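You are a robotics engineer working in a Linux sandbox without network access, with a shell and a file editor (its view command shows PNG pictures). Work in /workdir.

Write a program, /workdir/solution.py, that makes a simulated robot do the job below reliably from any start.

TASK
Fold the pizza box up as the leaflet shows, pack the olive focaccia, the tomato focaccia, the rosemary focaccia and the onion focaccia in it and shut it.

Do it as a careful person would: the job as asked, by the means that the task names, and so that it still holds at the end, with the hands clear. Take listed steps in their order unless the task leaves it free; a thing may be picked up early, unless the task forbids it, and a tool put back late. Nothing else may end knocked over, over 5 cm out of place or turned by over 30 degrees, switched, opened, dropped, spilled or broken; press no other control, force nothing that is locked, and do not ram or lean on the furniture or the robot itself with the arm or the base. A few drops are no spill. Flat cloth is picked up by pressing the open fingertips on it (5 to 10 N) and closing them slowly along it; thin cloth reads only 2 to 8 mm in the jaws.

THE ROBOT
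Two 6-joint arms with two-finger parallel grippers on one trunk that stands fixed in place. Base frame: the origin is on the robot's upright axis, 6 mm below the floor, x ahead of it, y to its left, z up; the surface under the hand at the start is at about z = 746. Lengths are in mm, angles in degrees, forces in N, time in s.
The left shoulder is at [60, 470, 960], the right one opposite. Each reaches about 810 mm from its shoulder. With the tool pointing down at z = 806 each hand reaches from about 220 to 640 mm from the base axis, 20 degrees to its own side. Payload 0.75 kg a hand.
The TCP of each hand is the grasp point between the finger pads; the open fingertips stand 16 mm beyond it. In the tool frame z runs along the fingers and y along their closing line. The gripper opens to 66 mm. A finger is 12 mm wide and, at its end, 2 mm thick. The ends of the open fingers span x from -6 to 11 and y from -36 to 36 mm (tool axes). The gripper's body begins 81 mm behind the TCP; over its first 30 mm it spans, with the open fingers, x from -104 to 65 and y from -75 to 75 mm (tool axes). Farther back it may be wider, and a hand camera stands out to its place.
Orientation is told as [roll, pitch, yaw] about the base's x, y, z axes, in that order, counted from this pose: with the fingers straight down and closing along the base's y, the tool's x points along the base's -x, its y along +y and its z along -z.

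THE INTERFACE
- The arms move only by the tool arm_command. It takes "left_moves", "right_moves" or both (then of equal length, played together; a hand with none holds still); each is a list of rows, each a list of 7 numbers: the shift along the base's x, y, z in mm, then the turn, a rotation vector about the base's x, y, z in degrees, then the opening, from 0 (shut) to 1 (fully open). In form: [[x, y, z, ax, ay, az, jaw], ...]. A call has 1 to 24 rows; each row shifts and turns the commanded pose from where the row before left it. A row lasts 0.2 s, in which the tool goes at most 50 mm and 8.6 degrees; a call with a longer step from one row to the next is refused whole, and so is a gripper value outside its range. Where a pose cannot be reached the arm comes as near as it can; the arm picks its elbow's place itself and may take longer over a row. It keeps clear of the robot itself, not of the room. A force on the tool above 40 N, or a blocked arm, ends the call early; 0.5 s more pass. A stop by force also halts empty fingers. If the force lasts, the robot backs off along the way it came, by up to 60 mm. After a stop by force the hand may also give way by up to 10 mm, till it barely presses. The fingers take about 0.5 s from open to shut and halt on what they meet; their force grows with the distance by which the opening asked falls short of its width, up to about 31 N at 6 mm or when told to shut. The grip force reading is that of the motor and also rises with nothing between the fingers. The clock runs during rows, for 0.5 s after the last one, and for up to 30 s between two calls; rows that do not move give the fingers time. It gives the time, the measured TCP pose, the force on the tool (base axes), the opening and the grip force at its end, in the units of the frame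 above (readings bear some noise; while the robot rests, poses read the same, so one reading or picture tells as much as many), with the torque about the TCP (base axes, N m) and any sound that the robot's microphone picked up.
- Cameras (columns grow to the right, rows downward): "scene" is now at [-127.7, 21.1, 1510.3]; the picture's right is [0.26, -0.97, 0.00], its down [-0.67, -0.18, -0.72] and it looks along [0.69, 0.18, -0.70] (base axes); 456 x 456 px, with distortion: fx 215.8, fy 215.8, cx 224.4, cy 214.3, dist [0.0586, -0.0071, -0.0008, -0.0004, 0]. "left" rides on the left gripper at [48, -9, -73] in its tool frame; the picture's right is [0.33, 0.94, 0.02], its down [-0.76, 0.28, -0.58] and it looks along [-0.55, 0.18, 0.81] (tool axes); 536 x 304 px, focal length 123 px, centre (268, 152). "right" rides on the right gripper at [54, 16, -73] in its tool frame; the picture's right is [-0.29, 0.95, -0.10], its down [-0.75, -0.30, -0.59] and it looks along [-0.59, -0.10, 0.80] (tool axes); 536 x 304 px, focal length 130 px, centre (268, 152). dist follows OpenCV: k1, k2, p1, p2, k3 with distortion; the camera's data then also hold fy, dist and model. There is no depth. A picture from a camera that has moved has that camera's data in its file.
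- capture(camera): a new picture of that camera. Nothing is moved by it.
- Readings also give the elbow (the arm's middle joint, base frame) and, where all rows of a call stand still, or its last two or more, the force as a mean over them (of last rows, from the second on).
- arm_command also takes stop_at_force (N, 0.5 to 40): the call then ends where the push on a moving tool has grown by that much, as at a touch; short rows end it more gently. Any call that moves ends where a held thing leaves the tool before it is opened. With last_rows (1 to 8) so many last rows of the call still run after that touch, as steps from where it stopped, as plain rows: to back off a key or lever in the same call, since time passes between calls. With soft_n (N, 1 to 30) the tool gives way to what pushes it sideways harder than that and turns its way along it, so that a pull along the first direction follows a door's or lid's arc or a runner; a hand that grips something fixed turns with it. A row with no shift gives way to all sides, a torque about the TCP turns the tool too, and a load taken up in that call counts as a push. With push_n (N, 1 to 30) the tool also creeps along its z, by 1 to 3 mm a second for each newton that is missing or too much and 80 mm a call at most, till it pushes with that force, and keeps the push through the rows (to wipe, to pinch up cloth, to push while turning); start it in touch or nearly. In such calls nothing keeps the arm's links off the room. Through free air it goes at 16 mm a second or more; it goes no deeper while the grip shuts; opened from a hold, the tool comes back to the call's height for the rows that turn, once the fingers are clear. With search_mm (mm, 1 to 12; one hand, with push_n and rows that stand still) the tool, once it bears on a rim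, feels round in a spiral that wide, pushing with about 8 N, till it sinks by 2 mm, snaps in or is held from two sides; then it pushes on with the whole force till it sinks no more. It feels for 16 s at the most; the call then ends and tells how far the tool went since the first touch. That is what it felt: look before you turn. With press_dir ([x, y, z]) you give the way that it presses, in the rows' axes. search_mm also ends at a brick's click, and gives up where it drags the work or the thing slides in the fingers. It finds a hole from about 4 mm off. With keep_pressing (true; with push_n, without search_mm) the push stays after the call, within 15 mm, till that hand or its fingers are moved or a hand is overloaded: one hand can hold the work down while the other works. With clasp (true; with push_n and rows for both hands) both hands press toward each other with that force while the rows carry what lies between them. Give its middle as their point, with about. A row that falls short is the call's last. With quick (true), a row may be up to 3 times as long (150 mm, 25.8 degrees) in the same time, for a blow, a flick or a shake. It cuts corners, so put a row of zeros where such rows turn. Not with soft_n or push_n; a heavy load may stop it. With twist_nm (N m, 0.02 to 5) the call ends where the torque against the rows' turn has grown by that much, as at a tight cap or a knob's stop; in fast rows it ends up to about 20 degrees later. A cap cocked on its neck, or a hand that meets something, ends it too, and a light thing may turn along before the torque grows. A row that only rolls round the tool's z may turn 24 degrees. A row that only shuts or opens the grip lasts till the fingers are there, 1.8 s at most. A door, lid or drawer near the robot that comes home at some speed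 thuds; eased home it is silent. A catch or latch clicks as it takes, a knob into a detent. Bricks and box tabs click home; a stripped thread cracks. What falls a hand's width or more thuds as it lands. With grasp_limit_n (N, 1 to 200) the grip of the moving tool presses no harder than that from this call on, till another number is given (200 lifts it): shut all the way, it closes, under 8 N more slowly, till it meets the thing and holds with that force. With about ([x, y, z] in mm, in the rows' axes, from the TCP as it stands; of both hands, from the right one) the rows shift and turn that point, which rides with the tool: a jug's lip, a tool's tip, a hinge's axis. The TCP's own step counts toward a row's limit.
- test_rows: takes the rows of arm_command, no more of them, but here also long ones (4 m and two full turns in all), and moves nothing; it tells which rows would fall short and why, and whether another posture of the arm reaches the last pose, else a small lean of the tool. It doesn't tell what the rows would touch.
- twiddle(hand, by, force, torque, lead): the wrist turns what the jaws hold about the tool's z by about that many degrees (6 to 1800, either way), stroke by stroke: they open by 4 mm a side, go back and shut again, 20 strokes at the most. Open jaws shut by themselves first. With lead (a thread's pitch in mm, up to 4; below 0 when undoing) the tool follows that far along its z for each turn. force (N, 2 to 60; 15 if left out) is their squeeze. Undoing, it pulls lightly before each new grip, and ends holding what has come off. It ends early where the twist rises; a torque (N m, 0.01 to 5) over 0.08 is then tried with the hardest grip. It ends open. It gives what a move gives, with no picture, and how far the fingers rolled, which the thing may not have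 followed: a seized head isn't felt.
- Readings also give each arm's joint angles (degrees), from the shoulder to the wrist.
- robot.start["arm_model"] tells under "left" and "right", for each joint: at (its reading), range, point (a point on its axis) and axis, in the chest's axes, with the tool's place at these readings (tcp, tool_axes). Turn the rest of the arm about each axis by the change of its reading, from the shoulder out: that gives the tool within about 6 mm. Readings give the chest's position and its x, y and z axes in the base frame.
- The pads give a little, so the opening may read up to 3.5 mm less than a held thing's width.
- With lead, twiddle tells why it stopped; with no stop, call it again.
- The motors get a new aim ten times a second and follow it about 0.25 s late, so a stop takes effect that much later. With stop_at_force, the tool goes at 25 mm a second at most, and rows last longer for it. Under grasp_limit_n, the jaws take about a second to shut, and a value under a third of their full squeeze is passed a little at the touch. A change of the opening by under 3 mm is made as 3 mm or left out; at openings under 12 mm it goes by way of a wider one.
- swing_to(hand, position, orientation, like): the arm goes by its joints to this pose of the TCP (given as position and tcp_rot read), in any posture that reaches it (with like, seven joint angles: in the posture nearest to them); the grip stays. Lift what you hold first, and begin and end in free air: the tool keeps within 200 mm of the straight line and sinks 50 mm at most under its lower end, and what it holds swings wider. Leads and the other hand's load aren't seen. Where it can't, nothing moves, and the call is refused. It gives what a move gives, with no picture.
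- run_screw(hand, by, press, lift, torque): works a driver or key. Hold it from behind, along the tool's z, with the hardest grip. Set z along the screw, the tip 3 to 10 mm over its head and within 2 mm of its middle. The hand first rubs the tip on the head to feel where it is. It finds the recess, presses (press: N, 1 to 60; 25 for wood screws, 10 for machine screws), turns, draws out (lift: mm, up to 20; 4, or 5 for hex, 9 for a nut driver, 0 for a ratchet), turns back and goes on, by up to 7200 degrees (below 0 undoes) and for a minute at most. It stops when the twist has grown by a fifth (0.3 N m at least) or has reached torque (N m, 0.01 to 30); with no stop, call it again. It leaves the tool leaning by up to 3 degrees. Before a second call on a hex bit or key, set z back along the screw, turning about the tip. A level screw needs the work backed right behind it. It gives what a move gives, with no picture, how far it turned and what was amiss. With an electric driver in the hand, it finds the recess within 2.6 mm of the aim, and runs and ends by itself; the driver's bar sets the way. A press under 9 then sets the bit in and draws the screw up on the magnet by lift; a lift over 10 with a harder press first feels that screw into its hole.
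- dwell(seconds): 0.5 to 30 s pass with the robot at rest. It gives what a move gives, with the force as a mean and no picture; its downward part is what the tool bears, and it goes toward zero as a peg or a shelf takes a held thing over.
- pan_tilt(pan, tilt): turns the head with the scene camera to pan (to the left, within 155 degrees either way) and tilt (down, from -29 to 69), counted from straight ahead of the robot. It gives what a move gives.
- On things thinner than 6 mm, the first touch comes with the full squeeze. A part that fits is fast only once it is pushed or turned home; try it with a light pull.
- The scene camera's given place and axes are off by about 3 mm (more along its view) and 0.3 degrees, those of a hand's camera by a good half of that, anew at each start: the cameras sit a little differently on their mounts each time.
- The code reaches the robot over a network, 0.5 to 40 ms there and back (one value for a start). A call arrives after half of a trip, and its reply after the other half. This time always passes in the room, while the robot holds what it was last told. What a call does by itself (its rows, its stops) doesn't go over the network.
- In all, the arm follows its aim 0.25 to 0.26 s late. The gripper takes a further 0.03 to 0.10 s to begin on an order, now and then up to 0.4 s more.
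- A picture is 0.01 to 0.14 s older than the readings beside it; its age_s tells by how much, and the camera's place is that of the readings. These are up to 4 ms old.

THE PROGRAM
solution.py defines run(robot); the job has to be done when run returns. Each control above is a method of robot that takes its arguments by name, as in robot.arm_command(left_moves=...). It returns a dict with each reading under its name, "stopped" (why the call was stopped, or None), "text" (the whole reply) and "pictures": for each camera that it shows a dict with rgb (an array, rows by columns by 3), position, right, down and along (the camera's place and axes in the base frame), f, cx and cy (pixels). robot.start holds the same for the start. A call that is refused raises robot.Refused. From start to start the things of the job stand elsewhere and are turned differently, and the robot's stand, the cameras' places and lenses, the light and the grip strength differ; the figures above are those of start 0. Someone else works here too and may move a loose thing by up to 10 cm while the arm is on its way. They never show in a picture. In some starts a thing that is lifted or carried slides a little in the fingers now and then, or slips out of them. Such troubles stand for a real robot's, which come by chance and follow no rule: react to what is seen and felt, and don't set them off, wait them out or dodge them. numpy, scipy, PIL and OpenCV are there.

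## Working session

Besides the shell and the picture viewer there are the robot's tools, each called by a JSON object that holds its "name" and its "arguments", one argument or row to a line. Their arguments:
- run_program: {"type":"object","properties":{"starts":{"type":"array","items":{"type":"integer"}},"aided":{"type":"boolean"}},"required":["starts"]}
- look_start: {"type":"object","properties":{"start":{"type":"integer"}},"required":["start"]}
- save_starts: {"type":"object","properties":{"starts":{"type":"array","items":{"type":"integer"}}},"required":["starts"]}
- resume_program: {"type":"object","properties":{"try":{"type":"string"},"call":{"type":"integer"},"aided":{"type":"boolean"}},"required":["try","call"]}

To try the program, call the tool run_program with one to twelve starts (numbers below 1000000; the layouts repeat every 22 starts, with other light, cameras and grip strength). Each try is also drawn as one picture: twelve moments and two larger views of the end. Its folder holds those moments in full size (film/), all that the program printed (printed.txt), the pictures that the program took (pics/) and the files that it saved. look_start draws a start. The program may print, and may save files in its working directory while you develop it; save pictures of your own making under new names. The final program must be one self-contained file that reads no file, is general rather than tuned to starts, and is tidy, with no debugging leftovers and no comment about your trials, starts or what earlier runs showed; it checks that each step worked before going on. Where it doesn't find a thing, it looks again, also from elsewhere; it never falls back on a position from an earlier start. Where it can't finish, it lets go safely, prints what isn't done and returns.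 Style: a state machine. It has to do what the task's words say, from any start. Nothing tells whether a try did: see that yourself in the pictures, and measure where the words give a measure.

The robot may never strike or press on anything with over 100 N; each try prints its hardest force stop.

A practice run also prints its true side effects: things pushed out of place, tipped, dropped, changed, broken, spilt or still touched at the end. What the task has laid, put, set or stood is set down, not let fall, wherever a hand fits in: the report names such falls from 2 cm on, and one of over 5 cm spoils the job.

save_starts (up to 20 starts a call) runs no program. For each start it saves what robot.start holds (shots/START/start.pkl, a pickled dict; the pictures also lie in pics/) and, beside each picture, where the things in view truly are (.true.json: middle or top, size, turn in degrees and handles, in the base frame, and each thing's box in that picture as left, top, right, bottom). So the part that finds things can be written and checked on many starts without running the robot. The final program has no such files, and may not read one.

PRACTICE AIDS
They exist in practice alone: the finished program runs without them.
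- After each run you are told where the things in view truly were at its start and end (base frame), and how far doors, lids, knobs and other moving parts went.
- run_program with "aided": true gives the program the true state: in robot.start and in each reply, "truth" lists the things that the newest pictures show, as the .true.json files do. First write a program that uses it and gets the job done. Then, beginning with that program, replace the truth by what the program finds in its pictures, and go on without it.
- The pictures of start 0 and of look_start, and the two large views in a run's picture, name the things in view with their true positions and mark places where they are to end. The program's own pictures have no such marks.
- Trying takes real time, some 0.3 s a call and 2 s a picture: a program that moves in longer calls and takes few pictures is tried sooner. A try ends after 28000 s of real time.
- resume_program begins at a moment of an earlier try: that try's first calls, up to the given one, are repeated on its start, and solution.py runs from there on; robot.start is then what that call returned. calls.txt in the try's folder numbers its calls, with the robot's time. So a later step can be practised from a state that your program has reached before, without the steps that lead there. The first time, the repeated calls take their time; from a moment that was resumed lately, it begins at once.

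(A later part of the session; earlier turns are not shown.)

```bash
cd /workdir; sed -n 441,920p solution.py
```

```text
def symmetric(half):
    return half + [(-x, y) for x, y in half[::-1]]


def cutting_plan():
    """Each panel of the flat blank: its parent, a point on its crease, its way out from there, its outline."""
    plan = {
        "base": (None, (0, 0), (0, 1), symmetric([(101.5, -81.5), (101.5, 81.5)])),
        "front": ("base", (0, -81.5), (0, -1), symmetric([(100.5, -129.6), (100.5, -81.5)])),
        "top": ("front", (0, -129.6), (0, -1), symmetric([(99.5, -136.4), (99.5, -129.6)])),
        "inner": ("top", (0, -136.4), (0, -1),
                  symmetric([(36, -181.7), (39, -184.8), (73, -184.8), (76, -181.7), (98, -181.7), (99, -136.4)])),
        "back": ("base", (0, 81.5), (0, 1), symmetric([(100.5, 81.5), (100.5, 129.7)])),
        "lid": ("back", (0, 129.7), (0, 1), symmetric([(97, 129.7), (97, 282.5)])),
        "flap": ("lid", (0, 282.5), (0, 1), symmetric([(95, 282.5), (79.3, 322.5)])),
    }
    for end, s in ENDS.items():
        for name, parent, crease, out, outline in (
                ("side", "base", (101.5, 0), (1, 0), [(101.5, -78), (149.8, -78), (149.8, 78), (101.5, 78)]),
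                ("front ear", end + " side", (125, -78.1), (0, -1),
                 [(103, -137), (138.5, -137), (148.3, -118), (148.3, -78.1), (103, -78.1)]),
                ("back ear", end + " side", (125, 78.1), (0, 1),
                 [(103.5, 78.1), (147, 78.1), (147, 114), (136.5, 132.2), (103.5, 132.2)]),
                ("wing", "lid", (97, 206), (1, 0),
                 [(97, 135.5), (104.5, 135.5), (127, 161), (135.5, 179), (135.5, 262.5), (97, 276)])):
            plan[f"{end} {name}"] = (parent, (s * crease[0], crease[1]), (s * out[0], out[1]),
                                     [(s * x, y) for x, y in outline[::s]])
    return {name: Panel(parent, np.array([*crease, 0.0]), np.array([*out, 0.0]), np.c_[outline, np.zeros(len(outline))])
            for name, (parent, crease, out, outline) in plan.items()}


Panel = collections.namedtuple("Panel", "parent crease out outline")
PANELS = cutting_plan()
CREASES, OUTS = (np.array([panel[k] for panel in PANELS.values()]) for k in (1, 2))


def rim_points():
    """Points along the panels' outlines: their panel numbers, places in the flat blank and ways out."""
    found = []
    for number, panel in enumerate(PANELS.values()):
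        corners = panel.outline
        winding = np.sign(np.cross(corners, np.roll(corners, -1, 0))[:, 2].sum())
        for a, b in zip(corners, np.roll(corners, -1, 0)):
            length = np.linalg.norm(b - a)
            found += [(number, a + along * unit(b - a), winding * np.cross(unit(b - a), EZ))
                      for along in np.linspace(3.5, length - 3.5, int(length / 6))]
    return map(np.array, zip(*found))


def panel_chart():
    chart = np.full((700, 700), -1, np.int16)
    for number, panel in enumerate(PANELS.values()):
        cv2.fillPoly(chart, [np.int32(np.rint(panel.outline[:, :2] + 350))], number)
    return chart


RIM_PANEL, RIM, RIM_OUT = rim_points()
PANEL_CHART = panel_chart()


def panel_at(points):
    """Numbers of the panels at points of the flat blank, -1 off it."""
    column, row = np.clip(np.rint(points[:, :2] + 350), 0, 699).astype(int).T
    return PANEL_CHART[row, column]


def carry(places, panels, points):
    """Takes points of the flat blank along with their panels."""
    return np.einsum("nij,nj->ni", places[panels, :3, :3], points) + places[panels, :3, 3]


@functools.lru_cache(4096)
def hinge(name, angle):
    panel = PANELS[name]
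    return about(turn(angle * np.cross(panel.out, EZ)), panel.crease)


class Box:
    """Where the box is and how far each crease is folded. Its y points to the lid."""

    def __init__(self, pose, angle=None):
        self.pose = pose
        self.angle = dict(dict.fromkeys(PANELS, 0.0), **(angle or {}))

    def folded(self, angles):
        return Box(self.pose, dict(self.angle, **angles))

    def places(self):
        """For each panel, the motion that takes it from the flat blank to where it is."""
        places = {None: self.pose}
        for name, panel in PANELS.items():
            places[name] = places[panel.parent] @ hinge(name, float(self.angle[name]))
        del places[None]
        return places

    def place(self, name):
        return self.places()[name]

    def springy(self):
        """The panels that may have given way since they were folded."""
        if self.angle["inner"] < 60:
            return [name for name in ("far side", "near side", "front", "top") if self.angle[name] > 5]
        return ["back", "lid"] * bool(self.angle["back"] > 5)

    def yaw(self):
        return atan2d(*self.pose[1::-1, 0])

    def way(self, vector):
        return self.pose[:3, :3] @ np.asarray(vector, float)

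    def balls(self):
        """Balls along the rims of the panels."""
        points = carry(np.array(list(self.places().values())), RIM_PANEL[::2], RIM[::2])
        return np.c_[points, np.full(len(points), CARD / 2)]


# ---------------------------------------------------------------- seeing

CELL = 4.0
GOOD_MATCH, SURE_MATCH = 0.33, 0.43
GRID = np.stack(np.meshgrid(np.arange(60, 860, CELL), np.arange(-620, 780, CELL), [0.0], indexing="ij"), -1)[:, :, 0]
SPHERE = unit(list(itertools.product((-1, 0, 1), repeat=3)))
WORKTOP = GRID[42:128:3, 80:268:3].reshape(-1, 3)


def cell_of(points):
    """Index into GRID of the cells under the points."""
    ij = np.rint((np.asarray(points)[..., :2] - GRID[0, 0, :2]) / CELL).astype(int)
    return tuple(np.moveaxis(np.clip(ij, 0, np.array(GRID.shape[:2]) - 1), -1, 0))


def nudged(v):
    """The small motion given by a shift and a rotation vector."""
    return frame(turn(v[3:6]), v[:3])


class Shot:
    """A picture and its camera. The warmth of a pixel is 0 on the table and 1 or more on card.

    The tints are those that the table had in this camera's pictures so far."""

    def __init__(self, camera, picture, arm, robot, table, tints):
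        self.camera, self.robot, self.rgb = camera, robot, picture["rgb"].astype(np.float32)
        self.told = self.pose = frame(np.array([picture[k] for k in ("right", "down", "along")]).T, picture["position"])
        self.focal = np.array([picture["f"], picture.get("fy", picture["f"])])
        self.centre = np.array([picture["cx"], picture["cy"]])
        self.dist = picture.get("dist", np.zeros(5))
        if arm:
            self.q, self.mount = arm.q, inverse(arm.reading) @ self.told
            self.pose = arm.pose @ self.mount
        self.red, green, blue = cv2.split(cv2.GaussianBlur(self.rgb, (0, 0), 0.6) + 4)
        redness, blueness = np.log(self.red / green) + np.clip(self.red - 235, 0, 20) / 160, np.log(blue / green)
        uv = self.project(WORKTOP + table * EZ)
        uv = uv[self.inside(uv)] if self.inside(uv).sum() > 60 else self.centre * (1 + np.mgrid[-1:1:30j, -1:1:30j].reshape(2, -1).T)
        self.lit = np.float32(np.maximum(self.red, green) > 0.34 * np.percentile(self.sample(green, uv), 80))
        reds, blues, lit = (self.sample(cv2.blur(image, (5, 5)), uv) for image in (redness, blueness, self.lit))
        cloth = np.argsort(reds - lit)[int(0.04 * lit.sum()):int(0.2 * lit.sum()) + 1]
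        self.exposure = np.sqrt(np.median(self.sample(green, uv[cloth])))
        tints.append(np.median([reds[cloth], blues[cloth]], 1))
        tint = tints[-1] if np.abs(tints[-1] - np.median(tints, 0)).max() < 0.05 else np.median(tints, 0)
        redness, blueness = redness - tint[0], blueness - tint[1]
        self.warmth = (redness - 0.7 * np.maximum(blueness, 0)) / 0.22
        self.pale = np.clip(cv2.blur(blueness, (3, 3)) / 0.06 - 0.8, 0, 1)

    def project(self, points, pose=None):
        local = apply(inverse(self.pose if pose is None else pose), points)
        x, y = np.moveaxis(np.clip(local[..., :2] / np.maximum(local[..., 2:], 1.0), -30, 30), -1, 0)
        k1, k2, p1, p2, k3 = self.dist
        r2 = np.minimum(x * x + y * y, 3.5)
        radial = 1 + r2 * (k1 + r2 * (k2 + r2 * k3))
        return self.centre + self.focal * np.stack([x * radial + 2 * p1 * x * y + p2 * (r2 + 2 * x * x),
                                                    y * radial + 2 * p2 * x * y + p1 * (r2 + 2 * y * y)], -1)

    def inside(self, uv, margin=2):
        return ((uv >= margin) & (uv < np.array(self.rgb.shape[1::-1]) - 1 - margin)).all(-1)

    def sample(self, image, uv):
        return map_coordinates(image, [uv[..., 1], uv[..., 0]], order=1)

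    def hidden(self):
        """The pixels that the robot covers."""
        mask, balls = np.zeros(self.red.shape, np.float32), self.robot
        if self.camera == "scene":
            body = [(x, s * y, BODY_TOP) for x, s in ((BODY_FRONT, 1), (60, -1)) for y in range(-450, 451, 50)]
            cv2.fillPoly(mask, [np.int32(self.project(body))], 1.0)
        for *centre, radius in balls[(balls[:, :3] - self.pose[:3, 3]) @ self.pose[:3, 2] > balls[:, 3] + 3]:
            cv2.fillConvexPoly(mask, cv2.convexHull(np.int32(self.project(centre + radius * SPHERE))), 1.0)
        return mask

    def cardness(self):
        """1 on card, -1 on the table and 0 on dark or grey things."""
        return np.clip(2.5 * self.warmth - 1.25, self.hidden - 1, 1) * self.lit * (1 - self.pale)

    def from_above(self, image, height):
        """The image laid out on the level plane at a height, cell by cell of GRID."""
        return self.sample(image, self.project(GRID + height * EZ))

    def cover(self, box):
        """The pixels that the box covers."""
        mask = np.zeros(self.red.shape, np.float32)
        for name, T in box.places().items():
            for face in (-CARD / 2, CARD / 2):
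                cv2.fillPoly(mask, [np.int32(16 * self.project(apply(T, PANELS[name].outline + face * EZ)))], 1.0, shift=4)
        return mask

    def rims(self, box):
        """The points of the box's rims that are in sight: their panels, flat places, pixels and outward normals."""
        T, eye = np.array(list(box.places().values())), self.pose[:3, 3]
        uv, ahead, beyond, above = (self.project(carry(T, RIM_PANEL, RIM + step))
                                    for step in (0, np.cross(EZ, RIM_OUT), RIM_OUT, EZ))
        normal = unit((ahead - uv)[:, ::-1] * [1, -1])
        normal *= np.sign(((beyond - uv) * normal).sum(1, keepdims=True))
        flat = RIM + CARD / 2 * np.sign(((above - uv) * normal).sum(1, keepdims=True)) * EZ
        points = carry(T, RIM_PANEL, flat)
        uv = self.project(points)
        seen = self.inside(uv) & ((points - eye) @ self.pose[:3, 2] > 25) & (self.sample(self.hidden, uv) < 0.5)
        for number, back in enumerate(map(inverse, T)):
            a, b = apply(back, eye), apply(back, points)
            crossing = a + (b - a) * a[2] / (a[2] - b[:, 2:] + 1e-9)
            seen &= ~((np.sign(a[2]) * b[:, 2] < -2) & (panel_at(crossing) == number))
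        return RIM_PANEL[seen], flat[seen], uv[seen], normal[seen]

    def outer_rims(self, box):
        rims, cover = self.rims(box), self.cover(box)
        outer = sum(self.sample(cover, rims[2] + d * rims[3]) for d in (2.2, 3.5)) < 0.3
        return [part[outer] for part in rims]

    def contrasts(self, box):
        """Along the outline of a box, 1 where card lies within and the table without, and 0 where both look alike."""
        _, _, uv, normal = self.outer_rims(box)
        return (self.sample(self.cardness, uv - 1.8 * normal) - self.sample(self.cardness, uv + 1.8 * normal)) / 2

    def evidence(self, box):
        """How strongly the picture speaks for a box: by edges under its rims, and by card under its panels."""
        panel, flat, uv, normal = self.rims(box)
        across = np.log(self.sample(self.red, uv[:, None] + np.arange(-3, 4)[:, None] * normal[:, None]) + 8)
        slope = np.abs(across[:, 2:] - across[:, :-2])
        edge = (slope[:, 1:4].mean(1) + slope[:, 2] - slope[:, 0] - slope[:, 4]) / (slope.max(1) + 0.08)
        edge = edge * (self.sample(self.cardness, uv - 1.5 * normal) >= 0) - 0.15
        off_crease = ((flat - CREASES[panel]) * OUTS[panel]).sum(1) > 1
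        pixel_size = apart(box.pose, self.pose) / self.focal[0]
        return edge[off_crease].sum() + 0.025 * pixel_size * (self.cover(box) * self.cardness).sum()

    def outline(self, box, window):
        """Finds the edges between card and table within a window of pixels round the box's expected outline."""
        panel, flat, uv, normal = self.outer_rims(box)
        steps = np.arange(-window - 2.5, window + 2.6, 0.25)
        red, warmth, lit = (self.sample(image, uv[:, None] + steps[:, None] * normal[:, None])
                            for image in (self.red, self.warmth, self.lit))
        change = np.clip(warmth[:, :-20] - warmth[:, 20:] - 0.3, 0, 0.3) * (warmth[:, 20:] < 0.55) * (lit[:, :-20] * lit[:, 20:] > 0.9)
        strength = change * (np.abs(red[:, 8:-12] - red[:, 12:-8]) + 12 * (warmth[:, 8:-12] - warmth[:, 12:-8]))
        found = strength.max(1, initial=0) > 1.5
        target = uv + steps[10:-10][strength.argmax(1)][:, None] * normal
        return panel[found], flat[found], target[found], normal[found]


def adjust(model, spread, shots, windows):
    """Fits the parameters of a model, which gives a box and camera poses, to the edges in the shots.

    The parameters start at 0 and are expected within their spread. Also returns the edge points matched in each shot."""
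    x = np.zeros(len(spread))
    for window in windows:
        box, poses = model(x)
        for shot, pose in zip(shots, poses):
            shot.pose = pose
        edges = [shot.outline(box, window / (2 if shot.camera == "scene" else 1)) for shot in shots]

        def misses(x):
            box, poses = model(x)
            T = np.array(list(box.places().values()))
            return [((shot.project(carry(T, panel, flat), pose) - target) * normal).sum(1)
                    for shot, pose, (panel, flat, target, normal) in zip(shots, poses, edges)]

        miss = np.concatenate(misses(x))
        slope = np.array([np.concatenate(misses(x + 0.01 * d)) - miss for d in np.diag(spread)]).T / 0.01
        step = np.zeros(len(x))
        for scale in np.geomspace(window, window / 6, 6):
            weight = 0.8 / (1 + ((miss + slope @ step) / scale) ** 2) ** 2 / max(1, window / 4)
            step = -np.linalg.solve(slope.T @ (weight[:, None] * slope) + np.eye(len(x)), slope.T @ (weight * miss) + x / spread)
        x = x + step * spread
    for shot, pose in zip(shots, model(x)[1]):
        shot.pose = pose
    return x, misses(x)


def search_table(shot, box, yaws, radius):
    """The place within a radius where a box of this shape best explains a shot, and how well, up to 1."""
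    level = box.pose[2, 3]
    cardness, half, found = shot.from_above(shot.cardness, level), 100, []
    padded, near = np.pad(cardness, half), np.linalg.norm((GRID - box.pose[:3, 3])[..., :2], axis=-1) < radius
    for yaw in yaws:
        i, j = cell_of(box.pose[:3, 3])
        shadow = shot.from_above(shot.cover(Box(frame(rz(yaw), GRID[i, j] + level * EZ), box.angle)), level)
        shadow = np.pad(shadow, half)[i:i + 2 * half + 1, j:j + 2 * half + 1]
        ring = cv2.dilate(shadow, np.ones((11, 11))) - shadow
        score = near * cv2.matchTemplate(padded, shadow / shadow.sum() - ring / ring.sum(), cv2.TM_CCORR) / 2
        found.append((score.max(), frame(rz(yaw), GRID.reshape(-1, 3)[score.argmax()] + level * EZ)))
    score, pose = max(found, key=lambda f: f[0])
    return Box(pose, box.angle), score


def fit_outline(box, shots, windows, loose):
    """Fits the place of a box and the angles of its loose panels to its outline in the shots."""
    eyes = [shot.pose for shot in shots]

    def model(x):
        moved = Box(box.pose @ frame(rz(x[2]), [*x[:2], 0]), box.angle)
        return (moved.folded({name: box.angle[name] + change for name, change in zip(loose, x[3:])}),
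                [eye @ nudged(error) for eye, error in zip(eyes, x[3 + len(loose):].reshape(-1, 6))])

    doubts = [np.repeat([2.5, 0.03] if shot.camera == "scene" else [1.2, 0.3], 3) for shot in shots]
    spread = np.concatenate([[12, 12, 5], [1.5 if name == "lid" else 3 for name in loose], *doubts])
    return model(adjust(model, spread, shots, windows)[0])[0]


def likeliest(box, shots, options, expected, trust):
    """The box folded by the one of several sets of angles that the shots and what is expected speak for."""
    def odds(angles):
        surprise = sum(min(trust, ((angle - expected.angle[name]) / 4) ** 2) for name, angle in angles.items())
        return sum(shot.evidence(box.folded(angles)) for shot in shots) - surprise

    return box.folded(max(options, key=odds))


def measure(expected, shots, doubtful, trust):
    """The box that some shots show, and how well it matches them, up to 1. The last shot is the scene camera's.

    Doubtful panels may be at any angle; for each, one is given that is likely if the expected one is wrong."""
    eyes, found = [shot.pose for shot in shots], []
    for box in (expected, search_table(shots[-1], expected, expected.yaw() + np.arange(-32, 33, 4), 130)[0]):
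        if found and np.abs(box.balls() - found[0][0].balls()).max() < 14:
            break
        for shot, eye in zip(shots, eyes):
            shot.pose = eye
        for windows in ((14, 8), (8, 4))[:1 + bool(doubtful)]:
            box = fit_outline(box, shots, windows, ())
            between = [{name: s * a + (1 - s) * box.angle[name] for name, a in doubtful.items()} for s in np.linspace(0, 1, 8)]
            box = likeliest(box, shots, between, expected, trust) if len(doubtful) > 1 else box
            for name in doubtful:
                box = likeliest(box, shots, [{name: a} for a in range(0, 115, 3)], expected, trust)
        box = fit_outline(box, shots, (8, 4, 2), box.springy())
        for name in box.springy():
            if "side" in name:
                box = likeliest(box, shots, [{name: box.angle[name] + a} for a in range(-14, 15, 2)], box, 5)
        found.append((box, np.concatenate([[0]] + [shot.contrasts(box) for shot in shots]).mean()))
    return max(found, key=lambda option: option[1])


# ---------------------------------------------------------------- the focaccias and the room

PIECE = np.array([57.0, 43.5, 21.0])
BOARD = 12.0
HUES = {"olive": (-0.04, 0.12, 0.25), "tomato": (-0.85, 0.14, 0.26), "rosemary": (0.13, 0.13, 0.1), "onion": (-0.2, 0, 0.19)}
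CORNERS = np.array([(1, 1, 0), (-1, 1, 0), (-1, -1, 0), (1, -1, 0)])
TOPPINGS = np.array(list(itertools.product((-17.5, 0, 17.5), (-10.5, 10.5), [0])))
CRUST = np.array(list(itertools.product((-24, -8.7, 8.7, 24), (-18, 0, 18), [0])))
BRINKS = np.array([np.linspace(c, np.roll(c, 1, 0), 9, axis=1)[:, 2:-2] for c in (CORNERS * (PIECE / 2 + d) for d in (-3, 3.5))])
Piece = collections.namedtuple("Piece", "pose hue")


def patch(size, step):
    """Points that cover a level rectangle about the origin."""
    x, y = (np.linspace(-s / 2, s / 2, int(s / step) + 1) for s in size)
    return np.stack(np.meshgrid(x, y, [0.0], indexing="ij"), -1)[:, :, 0]


def find_pieces(shot, centre, span):
    """Poses of the golden oblongs with six toppings that a shot shows in a level square about a centre, the plainest first."""
    points = patch((span, span), 1.5) + centre
    uv = shot.project(points + PIECE[2] / 2 * EZ)
    golden = cv2.GaussianBlur(shot.sample(np.sqrt(shot.rgb) @ [1, 0, -1], uv) / shot.exposure, (0, 0), 0.8)
    dough = cv2.GaussianBlur(shot.sample(np.log(shot.rgb + 15) @ [0.4, 1, -0.4], uv), (0, 0), 0.7)
    spotty = cv2.GaussianBlur(cv2.morphologyEx(dough, cv2.MORPH_BLACKHAT, cv2.getStructuringElement(cv2.MORPH_ELLIPSE, (13, 13))), (0, 0), 1.8)
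    in_view = np.float32(shot.inside(uv))

    def at(image, poses, marks):
        cells = (apply(poses, marks.reshape(-1, 3)) - points[0, 0])[..., :2] / 1.5
        return map_coordinates(image, np.moveaxis(cells, -1, 0), order=1).reshape(-1, *marks.shape[:-1])

    def likeness(poses):
        toppings = np.sort(excess(at(spotty, poses, TOPPINGS) - 0.8 * at(spotty, poses, CRUST).mean(1, keepdims=True)))
        sides = excess(-np.diff(at(golden, poses, BRINKS).mean(-1), axis=1)[:, 0]) + 0.02
        return (toppings[:, :4] * sides).prod(1) ** 0.125 * at(in_view, poses, BRINKS[0]).min((1, 2))

    busy = cv2.blur(spotty, (25, 25))[::2, ::2]
    poses = frame(rz(np.arange(-90, 90, 7.5))[:, None], points[::2, ::2][busy >= min(0.02, busy.max())]).reshape(-1, 4, 4)
    shifts = np.array([frame(rz(yaw), shift) for yaw in np.arange(-6, 7, 1.5) for shift in patch((6, 6), 1).reshape(-1, 3)])
    scores, found = likeness(poses), []
    while scores.max() > 0.07:
        near = poses[scores.argmax()] @ shifts
        found.append(near[likeness(near).argmax()])
        scores[np.linalg.norm(poses[:, :3, 3] - found[-1][:3, 3], axis=1) < 43] = 0
    return found


def topping_hue(shot, pose):
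    """How much more red than green the toppings of a focaccia take from its dough, how much blue, and how dark they are."""
    channels, hues = cv2.split(np.log(shot.rgb + 15)), []
    for topping in TOPPINGS:
        uv = shot.project(apply(pose, 0.8 * topping + patch((16, 16), 1.5) + PIECE[2] / 2 * EZ))
        colours = [cv2.GaussianBlur(shot.sample(channel, uv), (0, 0), 2).ravel() for channel in channels]
        red, green, blue = np.cov(colours) @ [1, 1, 0]
        hues.append([*np.array([red - green, blue / 4]) / (red + green + 1e-9), 2 * colours[1].std()])
    return np.median(hues, 0)


def blobs(mask, least):
    """The convex hulls of the connected parts of a mask over GRID that cover at least so many square centimetres."""
    count, labels, stats, _ = cv2.connectedComponentsWithStats(cv2.morphologyEx(np.uint8(mask), cv2.MORPH_OPEN, np.ones((3, 3))))
    areas = stats[:, cv2.CC_STAT_AREA] * CELL ** 2 / 100
    return [convex(labels == n) for n in np.argsort(-areas) if n and areas[n] >= least]


def convex(mask):
    return cv2.fillConvexPoly(np.uint8(mask), cv2.convexHull(cv2.findNonZero(np.uint8(mask))), 1) > 0


class Room:
    """The table, the board and the leaflet, as the scene camera shows them beside the box."""

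    def __init__(self, shot, box):
        self.level = box.pose[2, 3] - CARD / 2
        card, hidden, warmth, pale, lit, green = (shot.from_above(image, self.level) for image in (
            shot.cover(box), shot.hidden, shot.warmth, shot.pale, shot.lit, shot.rgb[..., 1]))
        open_view = (hidden < 0.5) & (cv2.dilate(card, np.ones((5, 5))) < 0.5) & shot.inside(shot.project(GRID + self.level * EZ))
        cloth = np.uint8(open_view & (warmth < 0.5) & (pale < 0.5) & (lit > 0.5))
        self.table = blobs(cv2.morphologyEx(cloth, cv2.MORPH_OPEN, np.ones((7, 7))) + cv2.dilate(card, np.ones((9, 9))) > 0.5, 0)[0]
        self.inland = CELL * (distance_transform_edt(self.table) - distance_transform_edt(~self.table))
        bright = green * cv2.GaussianBlur(1.0 * cloth, (0, 0), 22) > 1.2 * cv2.GaussianBlur(green * cloth, (0, 0), 22)
        tall = blobs(open_view & bright & (GRID[..., 0] > box.pose[0, 3] + 60), 60)
        self.leaflet = np.any([0 * bright] + [blob for blob in tall if blob[-10:].any() and self.inland[blob].max() > 25], 0)
        boards = blobs(open_view & (warmth > 0.7) & ~self.leaflet & (self.inland > 8), 150)
        if not boards:
            raise Trouble("the serving board was not found")
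        self.board = boards[0]
        self.ramp = np.zeros(bright.shape)
        inward = unit((shot.pose[:3, 3] - GRID) * [1, 1, 0])
        for depth in np.arange(0, 170, CELL):
            self.ramp[self.leaflet[cell_of(GRID + depth * inward)]] = 12 + 1.55 * depth
        self.furnish(None)

    def search_spots(self):
        """Where to look for focaccias: the near and the far half of the board, then all round it."""
        centre = GRID[self.board].mean(0) + (self.level + BOARD) * EZ
        out = unit((centre - shoulder("right")) * [1, 1, 0])
        spots = [centre + rz(a) @ out * r for a, r in [(180, 40), (0, 40)] + [(a, 125) for a in range(90, 450, 60)]]
        return spots[:2] + [spot for spot in spots[2:] if spot[0] > 270 and np.linalg.norm((spot - shoulder("right"))[:2]) < 680]

    def furnish(self, pieces):
        """Works out the distance to all things, with the focaccias at these poses or else anywhere on the board."""
        self.pieces = pieces
        height = np.maximum(self.ramp, self.board * (BOARD + (PIECE[2] if pieces is None else 0)))
        for pose in pieces or ():
            height[cell_of(apply(pose, patch(PIECE[:2], 2)))] = BOARD + PIECE[2]
        coarse = cv2.dilate(height, np.ones((2, 2)))[::2, ::2]
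        self.distance = distance_transform_edt(coarse[..., None] <= np.arange(-4, 360, 2 * CELL).clip(0) - 1e-3 * (coarse[..., None] > 0), 2 * CELL)

    def gap(self, balls):
        """Least distance from a set of balls, or from each of many sets, to the things on the table."""
        index = (balls[..., :3] - GRID[0, 0] - self.level * EZ) / (2 * CELL)
        return (map_coordinates(self.distance, np.moveaxis(index, -1, 0), order=1, mode="nearest") - balls[..., 3]).min(-1)


# ---------------------------------------------------------------- where the hands go to work the card
# A stroke maps the progress of a fold to the tool's pose, its opening and the load that it has to exert.

CREASE_MOMENT = 1.72
SIDE_HEIGHT = 48.3
PRYING_SPOT = -45 * EY
GRIP_LEANS = (12, 18, 24, 6, 0)
ROLL_LEANS = ((12, 10), (12, 3), (24, 17), (24, 10), (24, 3), (12, -4))
SLOTS = ((36, 35), (-38, 35), (36, -34), (-38, -34))


def legs(stroke, stops):
    """Cuts a stroke at the stops into legs for Arms.follow."""
    return [[stroke(t) for t in ((a + b) / 2, b)] for a, b in zip(stops, stops[1:])]
```

```bash
cd /workdir; sed -n 921,1370p solution.py
```

```text
def prying_tool(name):
    """The left tool's attitude with one pad facing the edge of a side, and that pad."""
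    out = PANELS[name].out
    R = attitude(90, 8, atan2d(-out[1], -out[0]))
    return R, pad(np.sign(R[:, 1] @ out))


def prying_pose(box, name, place):
    return box.pose @ tip_at(place, *prying_tool(name))


def side_stroke(box, name, crease, angle):
    """A pad pushes a side over."""
    out = PANELS[name].out
    ray, across = out * cosd(angle) + EZ * sind(angle), EZ * cosd(angle) - out * sind(angle)
    if angle < 82:
        height = np.clip(SIDE_HEIGHT * sind(angle) - 14, 2, 34)
        place = SIDE_HEIGHT * ray - (SIDE_HEIGHT * sind(angle) - height) * (EZ + 0.14 * out)
        load = 6 * across - np.clip((65 - angle) / 6, 0, 6) * ray
    else:
        place, load = 35 * ray, 7.5 * across
    return prying_pose(box, name, crease + place - CARD / 2 * across + 25 * EY), 1.0, box.way(load)


def ear_pose(box, name, R, angle, off=0.0):
    """The shut fingers, in attitude R, lie against the outer face of an ear."""
    panel, T = PANELS[name], box.folded({name: angle}).place(name)
    flank = FINGERS @ R.T
    flank = flank[flank[:, 2] < 24] @ T[:3, :3]
    radius = np.clip(42 - np.average(flank @ panel.out, weights=np.exp(flank @ (EZ - 0.2 * panel.out) / 2)), 30, 56)
    place = panel.crease + radius * panel.out - 4 * np.sign(panel.crease[0]) * EX - (CARD / 2 + flank[:, 2].max() + off) * EZ
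    return tip_at(apply(T, place), R)


def side_grip(box, end, along, pitch, lean):
    """A standing side is between the fingers."""
    return box.pose @ tip_at([(102 + lean / 3) * end, along, 24], rx(pitch) @ attitude(90, lean, 90 + 90 * end))


def tipping_stroke(box, end, angle):
    """A grip on a side swings the base up about the front crease."""
    swing = about(rx(angle), PANELS["front"].crease)
    pose = tip_at(apply(swing, [104 * end, 55, 24]), rx(0.45 * angle - 15) @ attitude(90, 6, 90 + 90 * end))
    return box.pose @ pose, 0.0, box.way(min(4, angle / 4) * swing[:3, 2])


def ray_at(slope):
    """The direction of a part of the front wall that has risen to a slope."""
    return EZ * sind(slope) - EY * cosd(slope)


def pinning_pose(box, front):
    """The shut left fingers reach between the ears and bear on the front wall."""
    return box.pose @ tip_at(PANELS["front"].crease + 33 * ray_at(front) + 3 * ray_at(front + 90), rx(-50) @ ry(-8) @ DOWN)


def hooking_stroke(box, lean, front, slope):
    """The shut right fingers push the inner wall up to a slope, first with their flank and then with their tips."""
    flank = max(slope, 65)
    edge = PANELS["front"].crease + 48 * ray_at(front) + 52 * ray_at(slope)
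    place = edge - np.interp(slope, [65, 110], [28, 20]) * ray_at(flank) - 3.5 * ray_at(flank + 90)
    return box.pose @ tip_at(place, rx(45) @ ry(-lean) @ DOWN), 0.0, box.way(np.interp(slope, [50, 110], [3, 7]) * ray_at(slope + 90))


def rolling_stroke(box, leans, front, slope=0.0):
    """The outer finger raises the front wall; the inner one rolls the inner wall over to a slope."""
    ray, across = ray_at(front), ray_at(front + 90)
    tilt, width, load = np.interp(front, [40, 80], [48, 62]), OPENING, 5 * across
    outer = (PANELS["front"].crease - 10 * EX + np.interp(slope, [180, 235], [38, 24]) * ray
             - (CARD / 2 + 14 * max(0, sind(90 - tilt - front))) * across)
    if slope:
        rolled = Box(np.eye(4), {"front": front, "top": min(88, slope - front - 8), "inner": max(8, slope - front - 88)})
        span = apply(rolled.place("inner"), [-10, -165, -CARD / 2]) - outer
        tilt, width = max(0, atan2d(span[2], span[1])), np.linalg.norm(span) + np.interp(slope, [170, 210], [0, 5])
        load = np.interp(slope, [150, 185], [5, 1]) * EY - np.interp(slope, [150, 195], [0, 12]) * EZ
    jaw, lean = width / OPENING, np.interp(tilt, [0, 25], leans)
    return box.pose @ tip_at(outer, rx(tilt) @ ry(-lean) @ DOWN, pad(-1, jaw)), jaw, box.way(load)


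def front_grip(box, lean, width=10.0, rock=0.0, height=15.0):
    """The rolled front wall is between the fingers."""
    return box.pose @ tip_at([-10, -83 + width / 2, height], rx(rock) @ ry(-lean) @ DOWN)


def rolling_poses(box, leans):
    """The pose from which the front wall is approached, and some that the hand passes as it rolls it."""
    before = frame(p=box.way([0, -18, 2])) @ rolling_stroke(box, leans, box.angle["front"])[0]
    return [before, *(rolling_stroke(box, leans, 85, slope)[0] for slope in (122, 140, 160, 182, 235)), front_grip(box, leans[0], 22)]


def raising_pose(box, slope):
    """The lower finger is behind the end of the lid, which rises to a slope in one with the back wall."""
    place = apply(about(rx(slope), PANELS["back"].crease), [0, 298, -CARD / 2 - 24 * max(0, sind(45 - slope))])
    return box.pose @ tip_at(place, rx(np.clip(slope, 45, 75) - 90) @ DOWN, pad(1))


def rim_pose(box, name, twist, out, up, point=TIP):
    """The tool is twisted about the crease of a wing or the flap, with one of its points out and up from there."""
    panel = PANELS[name]
    place = panel.crease + abs(panel.out[0]) * 34 * EY + out * panel.out + up * EZ
    R = turn(twist * np.cross(panel.out, EZ)) @ rz(min(4, -15 * panel.out[0])) @ rx(-90) @ DOWN
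    return box.place("lid") @ tip_at(place, R, point)


def twisting_pose(box, name, angle):
    """A grip holds a wing or the flap at an angle; for the flap the lid dips to spare the wrist."""
    radius, dip = (10, box.angle["back"] - 16) if name == "flap" else (25, 0)
    lowered = box.folded({"back": box.angle["back"] - dip * np.interp(angle, [70, 124], [0, 1])})
    return rim_pose(lowered, name, angle, radius * cosd(angle), radius * sind(angle))


def flattening_pose(box, name, twist, inward, jaw=1.0, below=3.0):
    """One finger is under the lid and the other outside a standing wing."""
    return rim_pose(box, name, -twist, -inward, -below - 5 * sind(twist), pad(1, jaw))


def closing_stroke(box, slope):
    """The front finger leads the lid shut while the other backs the box."""
    T = box.folded({"back": min(slope, 90), "lid": max(0, slope - 90)}).place("lid")
    lean = np.interp(slope, [40, 90, 136, 162, 180], [62, 47, 45, 28, 20])
    along = np.interp(slope, [40, 95, 136], [132, 85, (OPENING * cosd(lean) - 1) / -cosd(max(slope, 136))])
    place = apply(T, [-25, 129.7 + along, -CARD / 2 - np.interp(slope, [40, 70, 150], [8, 2, 1])])
    return tip_at(place, box.pose[:3, :3] @ rx(-lean) @ DOWN, pad(-1)), 1.0, np.interp(slope, [40, 125], [0, 5]) * T[:3, 2]


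def fence_pose(box, x, y, z, lean=42):
    """The right hand leans in from the front, under the closing lid."""
    return box.pose @ tip_at([x, y, z], attitude(-90, lean, 90))


def piece_grip(piece, pitch, roll=0.0):
    """The fingers are on the long sides of a focaccia, their tips swung by pitch toward its x and by roll toward its y."""
    depth = PIECE[2] / 2 - 3.5 - 5 * abs(sind(pitch)) - 25 * abs(sind(roll))
    return piece @ tip_at([-pitch / 4, 0, -depth], rx(roll) @ ry(-pitch) @ DOWN)


def slot_pose(box, slot):
    return box.pose @ frame(rz(90), [*slot, (CARD + PIECE[2]) / 2])


def slot_pitches(slot):
    """How far the fingers can lean in a slot without touching the front wall."""
    return (0, 5, 10, 15) + (21, 27) * (slot[1] > 0)


def viewing_pose(target, R, distance):
    """The hand's camera sees the target from a distance, clear of the fingers."""
    return tip_at(target, R, np.array([50 - 0.17 * distance, 0, distance - 73]))


# ---------------------------------------------------------------- the leaflet's steps and where to do them

Step = collections.namedtuple("Step", "name skill part result least")


def both_ends(name, skill, kind, result, least):
    return [Step(name.format(part), skill, part, {part: result}, {part: least}) for part in (f"{end} {kind}" for end in ENDS)]


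STEPS = [
    *both_ends("raising the {}", "fold_side", "side", 83, 67),
    *both_ends("folding in the {}", "fold_front_ear", "front ear", 86, 74)[::-1],
    Step("creasing the front wall", "crease_front", None, {"front": 35}, {"front": 26}),
    Step("bending up the inner wall", "hook_inner", None, {"front": 12, "top": 66}, {"top": 50}),
    Step("rolling the front wall over", "roll_inner", None,
         {"front": 90, "top": 85, "inner": 95, **{f"{end} {part}": 90 for end in ENDS for part in ("side", "front ear")}}, {}),
    *both_ends("folding in the {}", "fold_back_ear", "back ear", 95, 85),
    Step("raising the back wall", "raise_back", None, {"back": 40}, {"back": 30}),
    *both_ends("folding in the {}", "fold_wing", "wing", 99, 80),
    Step("folding in the flap", "fold_flap", None, {"flap": 69, "back": 33}, {"flap": 55}),
    Step("packing the focaccias", "pack", None, {}, {}),
    Step("shutting the lid", "shut_lid", None, {"back": 88, "lid": 92, "flap": 87}, {"lid": 82}),
]
PLACES = np.array([frame(rz(yaw), [x, y, 0]) for x in range(290, 451, 10) for y in range(0, 281, 14) for yaw in range(-48, 25, 6)])
SHIFT_COST = 50.0


def pressing(hand, *spots):
    """Ways for shut fingers to press on points of the box."""
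    ways = [attitude(-out * SIDE[hand], lean, -out * SIDE[hand]) for lean, out in ((5, 55), (22, 55), (35, 55), (44, 55), (35, 95), (44, 95))]
    return hand, 0.0, [[tip_at(spot, R) for spot in spots] for R in ways]


def reaches(box, step):
    """The reaches that a step needs, each as a hand, its opening and several ways to do it, given by their poses."""
    part = step.part
    holding = "right", 0.6, [[front_grip(box, lean)] for lean in GRIP_LEANS]
    if step.skill == "fold_side":
        crease, out = PANELS[part].crease + PRYING_SPOT, PANELS[part].out
        poses = [prying_pose(box, part, crease + 60 * out)] + [side_stroke(box, part, crease, a)[0] for a in (60, 152)]
        return [("left", 1.0, [poses]), pressing("right", -22 * out - 104 * EY)]
    if step.skill == "fold_front_ear":
        end = np.sign(PANELS[part].crease[0])
        return [pressing("left", (85 * end, 25, 0)), pressing("right", (122 * end, -120, 20), (82 * end, -40, 20))]
    if step.skill == "crease_front":
        return [("left", 1.0, [[tipping_stroke(box, end, a)[0] for a in (0, 72)] for end in (1, -1)]), pressing("right", (0, -99, 0))]
    if step.skill == "hook_inner":
        return [("left", 0.0, [[pinning_pose(box, 14), drawn_back(pinning_pose(box, 45), 55)]]),
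                ("right", 0.0, [[hooking_stroke(box, lean, *at)[0] for at in ((35, 32), (14, 136))] for lean in GRIP_LEANS])]
    if step.skill == "roll_inner":
        return [pressing("left", (0, 35, 0)),
                ("right", 1.0, [rolling_poses(box, leans) for leans in ROLL_LEANS])]
    if step.skill == "fold_back_ear":
        end = np.sign(PANELS[part].crease[0])
        return [holding, pressing("left", (122 * end, 120, 20), (85 * end, 40, 20))]
    if step.skill == "raise_back":
        return [holding, ("left", 1.0, [[frame(p=45 * EY) @ drawn_back(raising_pose(box, 8), 45), raising_pose(box, 103)]])]
    if step.skill == "fold_wing":
        poses = [drawn_back(twisting_pose(box, part, a), d) for a, d in ((0, 70), (0, 0), (124, 0), (72, 70))]
        return [holding, ("left", 1.0, [poses + [drawn_back(flattening_pose(box, part, 30, 14), 90), flattening_pose(box, part, 41, 63)]])]
    if step.skill == "fold_flap":
        return [holding, ("left", 1.0, [[drawn_back(twisting_pose(box, "flap", a), d) for a, d in ((0, 70), (124, 0), (72, 70))]])]
    if step.skill == "pack":
        return [("right", 0.8, [[piece_grip(slot_pose(box, slot), pitch)] for pitch in slot_pitches(slot)]) for slot in SLOTS]
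    return [("left", 1.0, [[closing_stroke(box, slope)[0] for slope in (28, 90, 180)]]),
            ("right", 1.0, [[fence_pose(box, -101.5, -43, 46, 52), fence_pose(box, -20, -108, 40), fence_pose(box, -20, -70, 62)]])]


def cramp(distance):
    return 1.5 * excess(20 - distance) + 4 * excess(10 - distance)


def awkwardness(room, hand, T, jaw=1.0):
    return unease(hand, T, jaw) + cramp(room.gap(hull(hand, T, jaw)) + 6)


def effort(room, hand, T, jaw=1.0):
    """How awkward it is to pass through a row of poses without a joint running out of turn."""
    return awkwardness(room, hand, T, jaw).max(-1) + excess(np.ptp(joints_for(hand, T), axis=-2).max(-1) - 215) / 2


def lid_cramp(place, T):
    """How near the lid comes to the left forearm when that hand, at pose T, has tipped up the box at a place."""
    elbow, end = np.moveaxis(hull("left", T)[..., [-6, -7], :3], -2, 0)
    x, y, z = np.moveaxis((np.linspace(elbow, end, 20, axis=-2) - apply(place, [PANELS["front"].crease])) @ place[..., :3, :3], -1, 0)
    x, radius = np.abs(x), np.hypot(y, z)
    return cramp(np.max([x - 135, radius - 404, (x + radius - 480) / 1.41, z * cosd(72) - y * sind(72)], 0).min(-1) - 18)


def place_costs(room, number, places):
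    """How ill each of the places of the box suits a step."""
    step, places = STEPS[number], raised(places, room.level + CARD / 2)
    box = Box(np.eye(4), {name: angle for done in STEPS[:number] for name, angle in done.result.items()})
    ends, costs = [1, -1] if number > 1 else [1], []
    sliding = "left", 0.7, [[side_grip(box, end, 35, pitch, -6)] for end in ends for pitch in (0, -30)]
    for hand, jaw, ways in reaches(box, step) + [sliding]:
        poses = places[:, None, None] @ np.array(ways)
        fouling = lid_cramp(places[:, None], poses[:, :, -1]) if step.skill == "crease_front" and not costs else 0
        costs.append((effort(room, hand, poses, jaw) + fouling).min(1))
    rim = box.balls()[:, :3]
    points = apply(places, rim)
    costs.append(cramp(room.gap(np.insert(points, 3, 0, -1))))
    costs.append(excess(np.where(rim[:, 2] > 8, BODY_FRONT + 25, BODY_FRONT - 35) - points[..., 0]).max(1))
    feet = [*CORNERS * [112 if step is STEPS[-1] else 90, 80, 0]] + ([180 * PANELS[step.part].out] if step.skill == "fold_side" else [])
    costs.append(excess(-room.inland[cell_of(apply(places, feet))]).max(1))
    return (np.array(costs) ** 3).sum(0) / 50 + 20 * places[:, 1, 0] ** 2


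class Planner:
    """Chooses the places for the box so that the steps are easy and it is seldom shifted."""

    def __init__(self, room):
        self.room = room
        self.costs = functools.cache(lambda number: place_costs(room, number, PLACES))

    def better_place(self, number, pose):
        """Where to shift the box before a step, or None if it can stay."""
        here, ahead = raised(pose, -pose[2, 3])[None], 0.0
        for later in range(len(STEPS) - 1, number - 1, -1):
            total = np.r_[self.costs(later), place_costs(self.room, later, here)] + ahead
            ahead = np.minimum(total, total[:-1].min() + SHIFT_COST)
        return raised(PLACES[total[:-1].argmin()], pose[2, 3]) if total[-1] > ahead[-1] else None


# ---------------------------------------------------------------- getting about and looking

def attitudes(hand, place):
    """Ways for a tool to point down at a place, and their small costs for being unusual."""
    out = atan2d(*(place - shoulder(hand))[1::-1])
    leans = [(0, 0)] + list(itertools.product((12, 24, 35, 44), (-70, -35, 0, 35, 70)))
    yaw, lean, toward = np.array([(yaw, *lean) for yaw in range(-120, 121, 30) for lean in leans], float).T
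    return attitude(out + yaw, lean, out + toward), lean / 8 + abs(yaw) / 60 + abs(toward) / 30


class Worker:
    """Moves the hands through the room and looks at the things in it."""

    def __init__(self, robot):
        self.robot, self.arms = robot, Arms(robot)
        self.mounts = dict.fromkeys(("scene", *SIDE), np.eye(4))
        self.tints = collections.defaultdict(list)
        self.box = Box(frame(p=[380, 120, 745]))
        self.room = None
        self.busy, self.filled = set(), set()

    def other_arm(self, hand):
        return self.arms[OTHER[hand]].balls()

    def crowding(self, hand, poses, jaw, avoid):
        """How awkward poses are, and how near they come to the room and to some balls."""
        return awkwardness(self.room, hand, poses, jaw) + excess(35 - gap(hull(hand, poses, jaw), avoid))

    def easiest(self, hand, options, poses_for):
        return min(options, key=lambda option: effort(self.room, hand, np.array(poses_for(option))) // 3)

    def route(self, hand, pose, below=0.0):
        """A path to a pose over the tops of the box and the other things, with room for a load below the fingertips."""
        start = self.arms[hand].goal
        way = forward(hand, np.linspace(joints_for(hand, start), joints_for(hand, pose), 11))
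        bow = np.sin(np.linspace(0, np.pi, len(way)))[:, None] * [-0.3, SIDE[hand], 0]
        detours = np.array(list(itertools.product(range(0, 260, 20), (0, 60, 120))))
        paths = np.array([frame(p=aside * bow + excess(min(start[2, 3], pose[2, 3]) + lift - way[:, 2:3, 3]) * EZ) @ way
                          for lift, aside in detours])
        balls = hull(hand, paths[:, 1:-1]) - [0, 0, below, 0]
        near = np.minimum(gap(balls, self.box.balls()), (balls[..., 2] - balls[..., 3]).min(-1) - self.box.pose[2, 3])
        near = np.minimum(near, gap(balls, self.other_arm(hand)) - 15)
        near = np.minimum(near, self.room.gap(balls)) if self.room else near
        costs = (3 * excess(20 - near) + unease(hand, paths[:, 1:-1])).max(1) + detours.sum(1) / 30
        return [*paths[costs.argmin()], pose]

    def travel(self, hand, pose, jaw=None, below=0.0, within=4.0):
        if OTHER[hand] not in self.busy and gap(hull(hand, raised(pose, np.array([[0], [90]]))), self.other_arm(hand)).min() < 50:
            self.park(OTHER[hand])
        self.arms.reach(hand, *self.route(hand, pose, below), within=within, jaw=jaw, push=ZERO)

    def approach(self, hand, pose, jaw):
        """Brings a hand to where its work begins."""
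        self.travel(hand, pose, jaw)
        if not self.busy and np.abs(self.glance([hand]).balls() - self.box.balls()).max() > 20:
            raise Trouble("the box has been moved")
        self.busy.add(hand)

    def park(self, *hands):
        poses = {h: frame(attitude(-25 * SIDE[h]), [310, 400 * SIDE[h], self.box.pose[2, 3] + 220]) for h in hands}
        self.arms.play({h: self.arms.steps(h, self.route(h, pose), push=ZERO) for h, pose in poses.items()})

    def shoot(self, camera):
        picture = self.robot.capture(camera=camera)["pictures"][camera]
        shot = Shot(camera, picture, self.arms.arm.get(camera), self.arms.balls(), self.box.pose[2, 3], self.tints[camera])
        shot.pose = shot.pose @ self.mounts[camera]
        return shot

    def lookout(self, hand):
        """A pose from which a hand's camera overlooks the box."""
        s, yaw = SIDE[hand], self.box.yaw()
        target = apply(self.box.pose, [-25, 20 + 60 * s, 10])
        poses = [viewing_pose(target, attitude(yaw, lean, yaw - s * toward), distance)
                 for lean in (28, 36, 44, 52) for toward in (60, 80) for distance in (300 + 20 * s, 350)]
        return self.easiest(hand, poses, lambda pose: [pose])

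    def varied_views(self, hand, count=9):
        """Poses that show the box to a hand's camera in postures as unlike as can be."""
        poses = []
        for spot in itertools.product((-90, 90), (-130, 50, 230)):
            target = apply(self.box.pose, [*spot, 0])
            out = atan2d(*(target - shoulder(hand))[1::-1])
            poses += [viewing_pose(target, attitude(out + yaw, lean, out + toward), distance) for yaw, lean, toward, distance in
                      itertools.product(range(-120, 121, 40), (8, 32, 55), (-70, 0, 70), (190, 270))]
        poses = np.array(poses)
        balls, q = hull(hand, poses), joints_for(hand, poses)
        good = ((self.crowding(hand, poses, 1, self.other_arm(hand)) < 9) & (np.abs(q[:, 3:] - [0, 65, 0]) < [95, 47, 130]).all(1)
                & (self.room.gap(balls) > 45) & ((balls[..., 2] - balls[..., 3]).min(-1) > self.box.pose[2, 3] + 55))
        poses, q = poses[good], q[good]
        unlike, chosen = cdist(q, q, "seuclidean"), [0]
        for _ in range(count):
            chosen.append(unlike[chosen].min(0).argmax())
        return poses[sorted(chosen[1:], key=lambda n: q[n, 5])]

    def calibrate(self, scene):
        """Finds the zero errors of the joints and the mounts of the cameras from many views of the flat blank."""
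        shots, start = [scene], self.box.pose
        for hand in SIDE:
            for pose in self.varied_views(hand):
                self.travel(hand, pose, below=25, within=20)
                shots.append(self.shoot(hand))
            self.park(hand)

        def model(x):
            errors = dict(zip(SIDE, x[10:].reshape(2, 2, 6)))
            poses = [forward(s.camera, s.q + errors[s.camera][0]) @ s.mount @ nudged(errors[s.camera][1]) for s in shots[1:]]
            return Box(start @ frame(rz(x[3]), x[:3])), [scene.told @ nudged(x[4:10])] + poses

        spread = np.array([10, 10, 7, 3] + [3, 3, 5, 0.3, 0.3, 0.3] + 2 * ([2] * 6 + [1.7] * 3 + [0.2] * 3))
        x, misses = adjust(model, spread, shots, (22, 14, 8, 5, 3, 2))
        if np.percentile(np.abs(np.concatenate(misses)), 70) > 0.9:
            raise Trouble("the views of the blank do not agree")
        self.box, self.mounts["scene"] = model(x)[0], nudged(x[4:10])
        for hand, (zero, mount) in zip(SIDE, x[10:].reshape(2, 2, 6)):
            self.arms[hand].zero, self.mounts[hand] = zero, nudged(mount)
            self.arms[hand].goal = forward(hand, self.arms[hand].aim + zero)

    def survey(self):
        """Finds the blank and the things round it and calibrates the arms."""
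        self.arms.anchor(*SIDE)
        self.park(*SIDE)
        scene = self.shoot("scene")
        self.box, score = search_table(scene, self.box, range(-180, 180, 4), 400)
        if score < 0.4:
            raise Trouble("the flat blank was not found")
        self.room = Room(scene, self.box)
        self.calibrate(scene)
        self.room = Room(scene, self.box)
        poses = [piece.pose for piece in self.gather(len(HUES), self.room.search_spots()[:2])]
        self.room.furnish(poses if len(poses) >= len(HUES) else None)

    def in_box(self, place):
        return (np.abs(apply(inverse(self.box.pose), place)[:2]) < [80, 60]).all()

    def pieces_near(self, spot, span):
        """The focaccias that the right camera sees round a spot, which is either in the box or beside it."""
        shot, inside, pieces = self.shoot("right"), self.in_box(spot), []
        for pose in find_pieces(shot, np.r_[spot[:2], self.room.level + (CARD if inside else BOARD) + PIECE[2] / 2], span):
            place, ray = pose[:3, 3], (pose - shot.pose)[:3, 3]
            beside = self.room.inland[cell_of(place)] > -20 and shot.sample(shot.cover(self.box), shot.project(place[None])) < 0.5
            if self.in_box(place) if inside else beside:
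                lower = 0 if inside or self.room.board[cell_of(place)] else BOARD
                pieces.append(Piece(frame(p=-lower / ray[2] * ray) @ pose, topping_hue(shot, pose)))
        return pieces

    def hover(self, spot, hands):
        """Takes the camera of the handiest of some hands over a spot; returns that hand."""
        views = []
        for hand, lean in itertools.product(hands, (-8, -2, 4, 10, 16, 22)):
            out = atan2d(*(spot - shoulder(hand))[1::-1])
            pose = viewing_pose(spot, attitude(out, lean, out), 225)
            views.append((awkwardness(self.room, hand, pose) + lean / 4, hand, pose))
        _, hand, pose = min(views, key=lambda view: view[0])
        self.travel(hand, pose, 1, within=10)
        return hand

    def pieces_under(self, spot):
        self.hover(spot, ["right"])
        return self.pieces_near(spot, 280)

    def gather(self, count, spots):
        """Looks at one spot after another until so many focaccias are found."""
        pieces = []
        for spot in spots:
            pieces += [new for new in self.pieces_under(spot) if all(apart(new.pose, old.pose) > 35 for old in pieces)]
            if len(pieces) >= count:
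                break
        return pieces

    def glance(self, hands, doubtful=None):
        """Measures the box from where the cameras are; where they do not tell, it is as expected."""
        shots = [self.shoot(camera) for camera in (*hands, "scene")]
        box, match = measure(self.box, shots, doubtful or {}, 3)
        return box if match > SURE_MATCH else self.box
```

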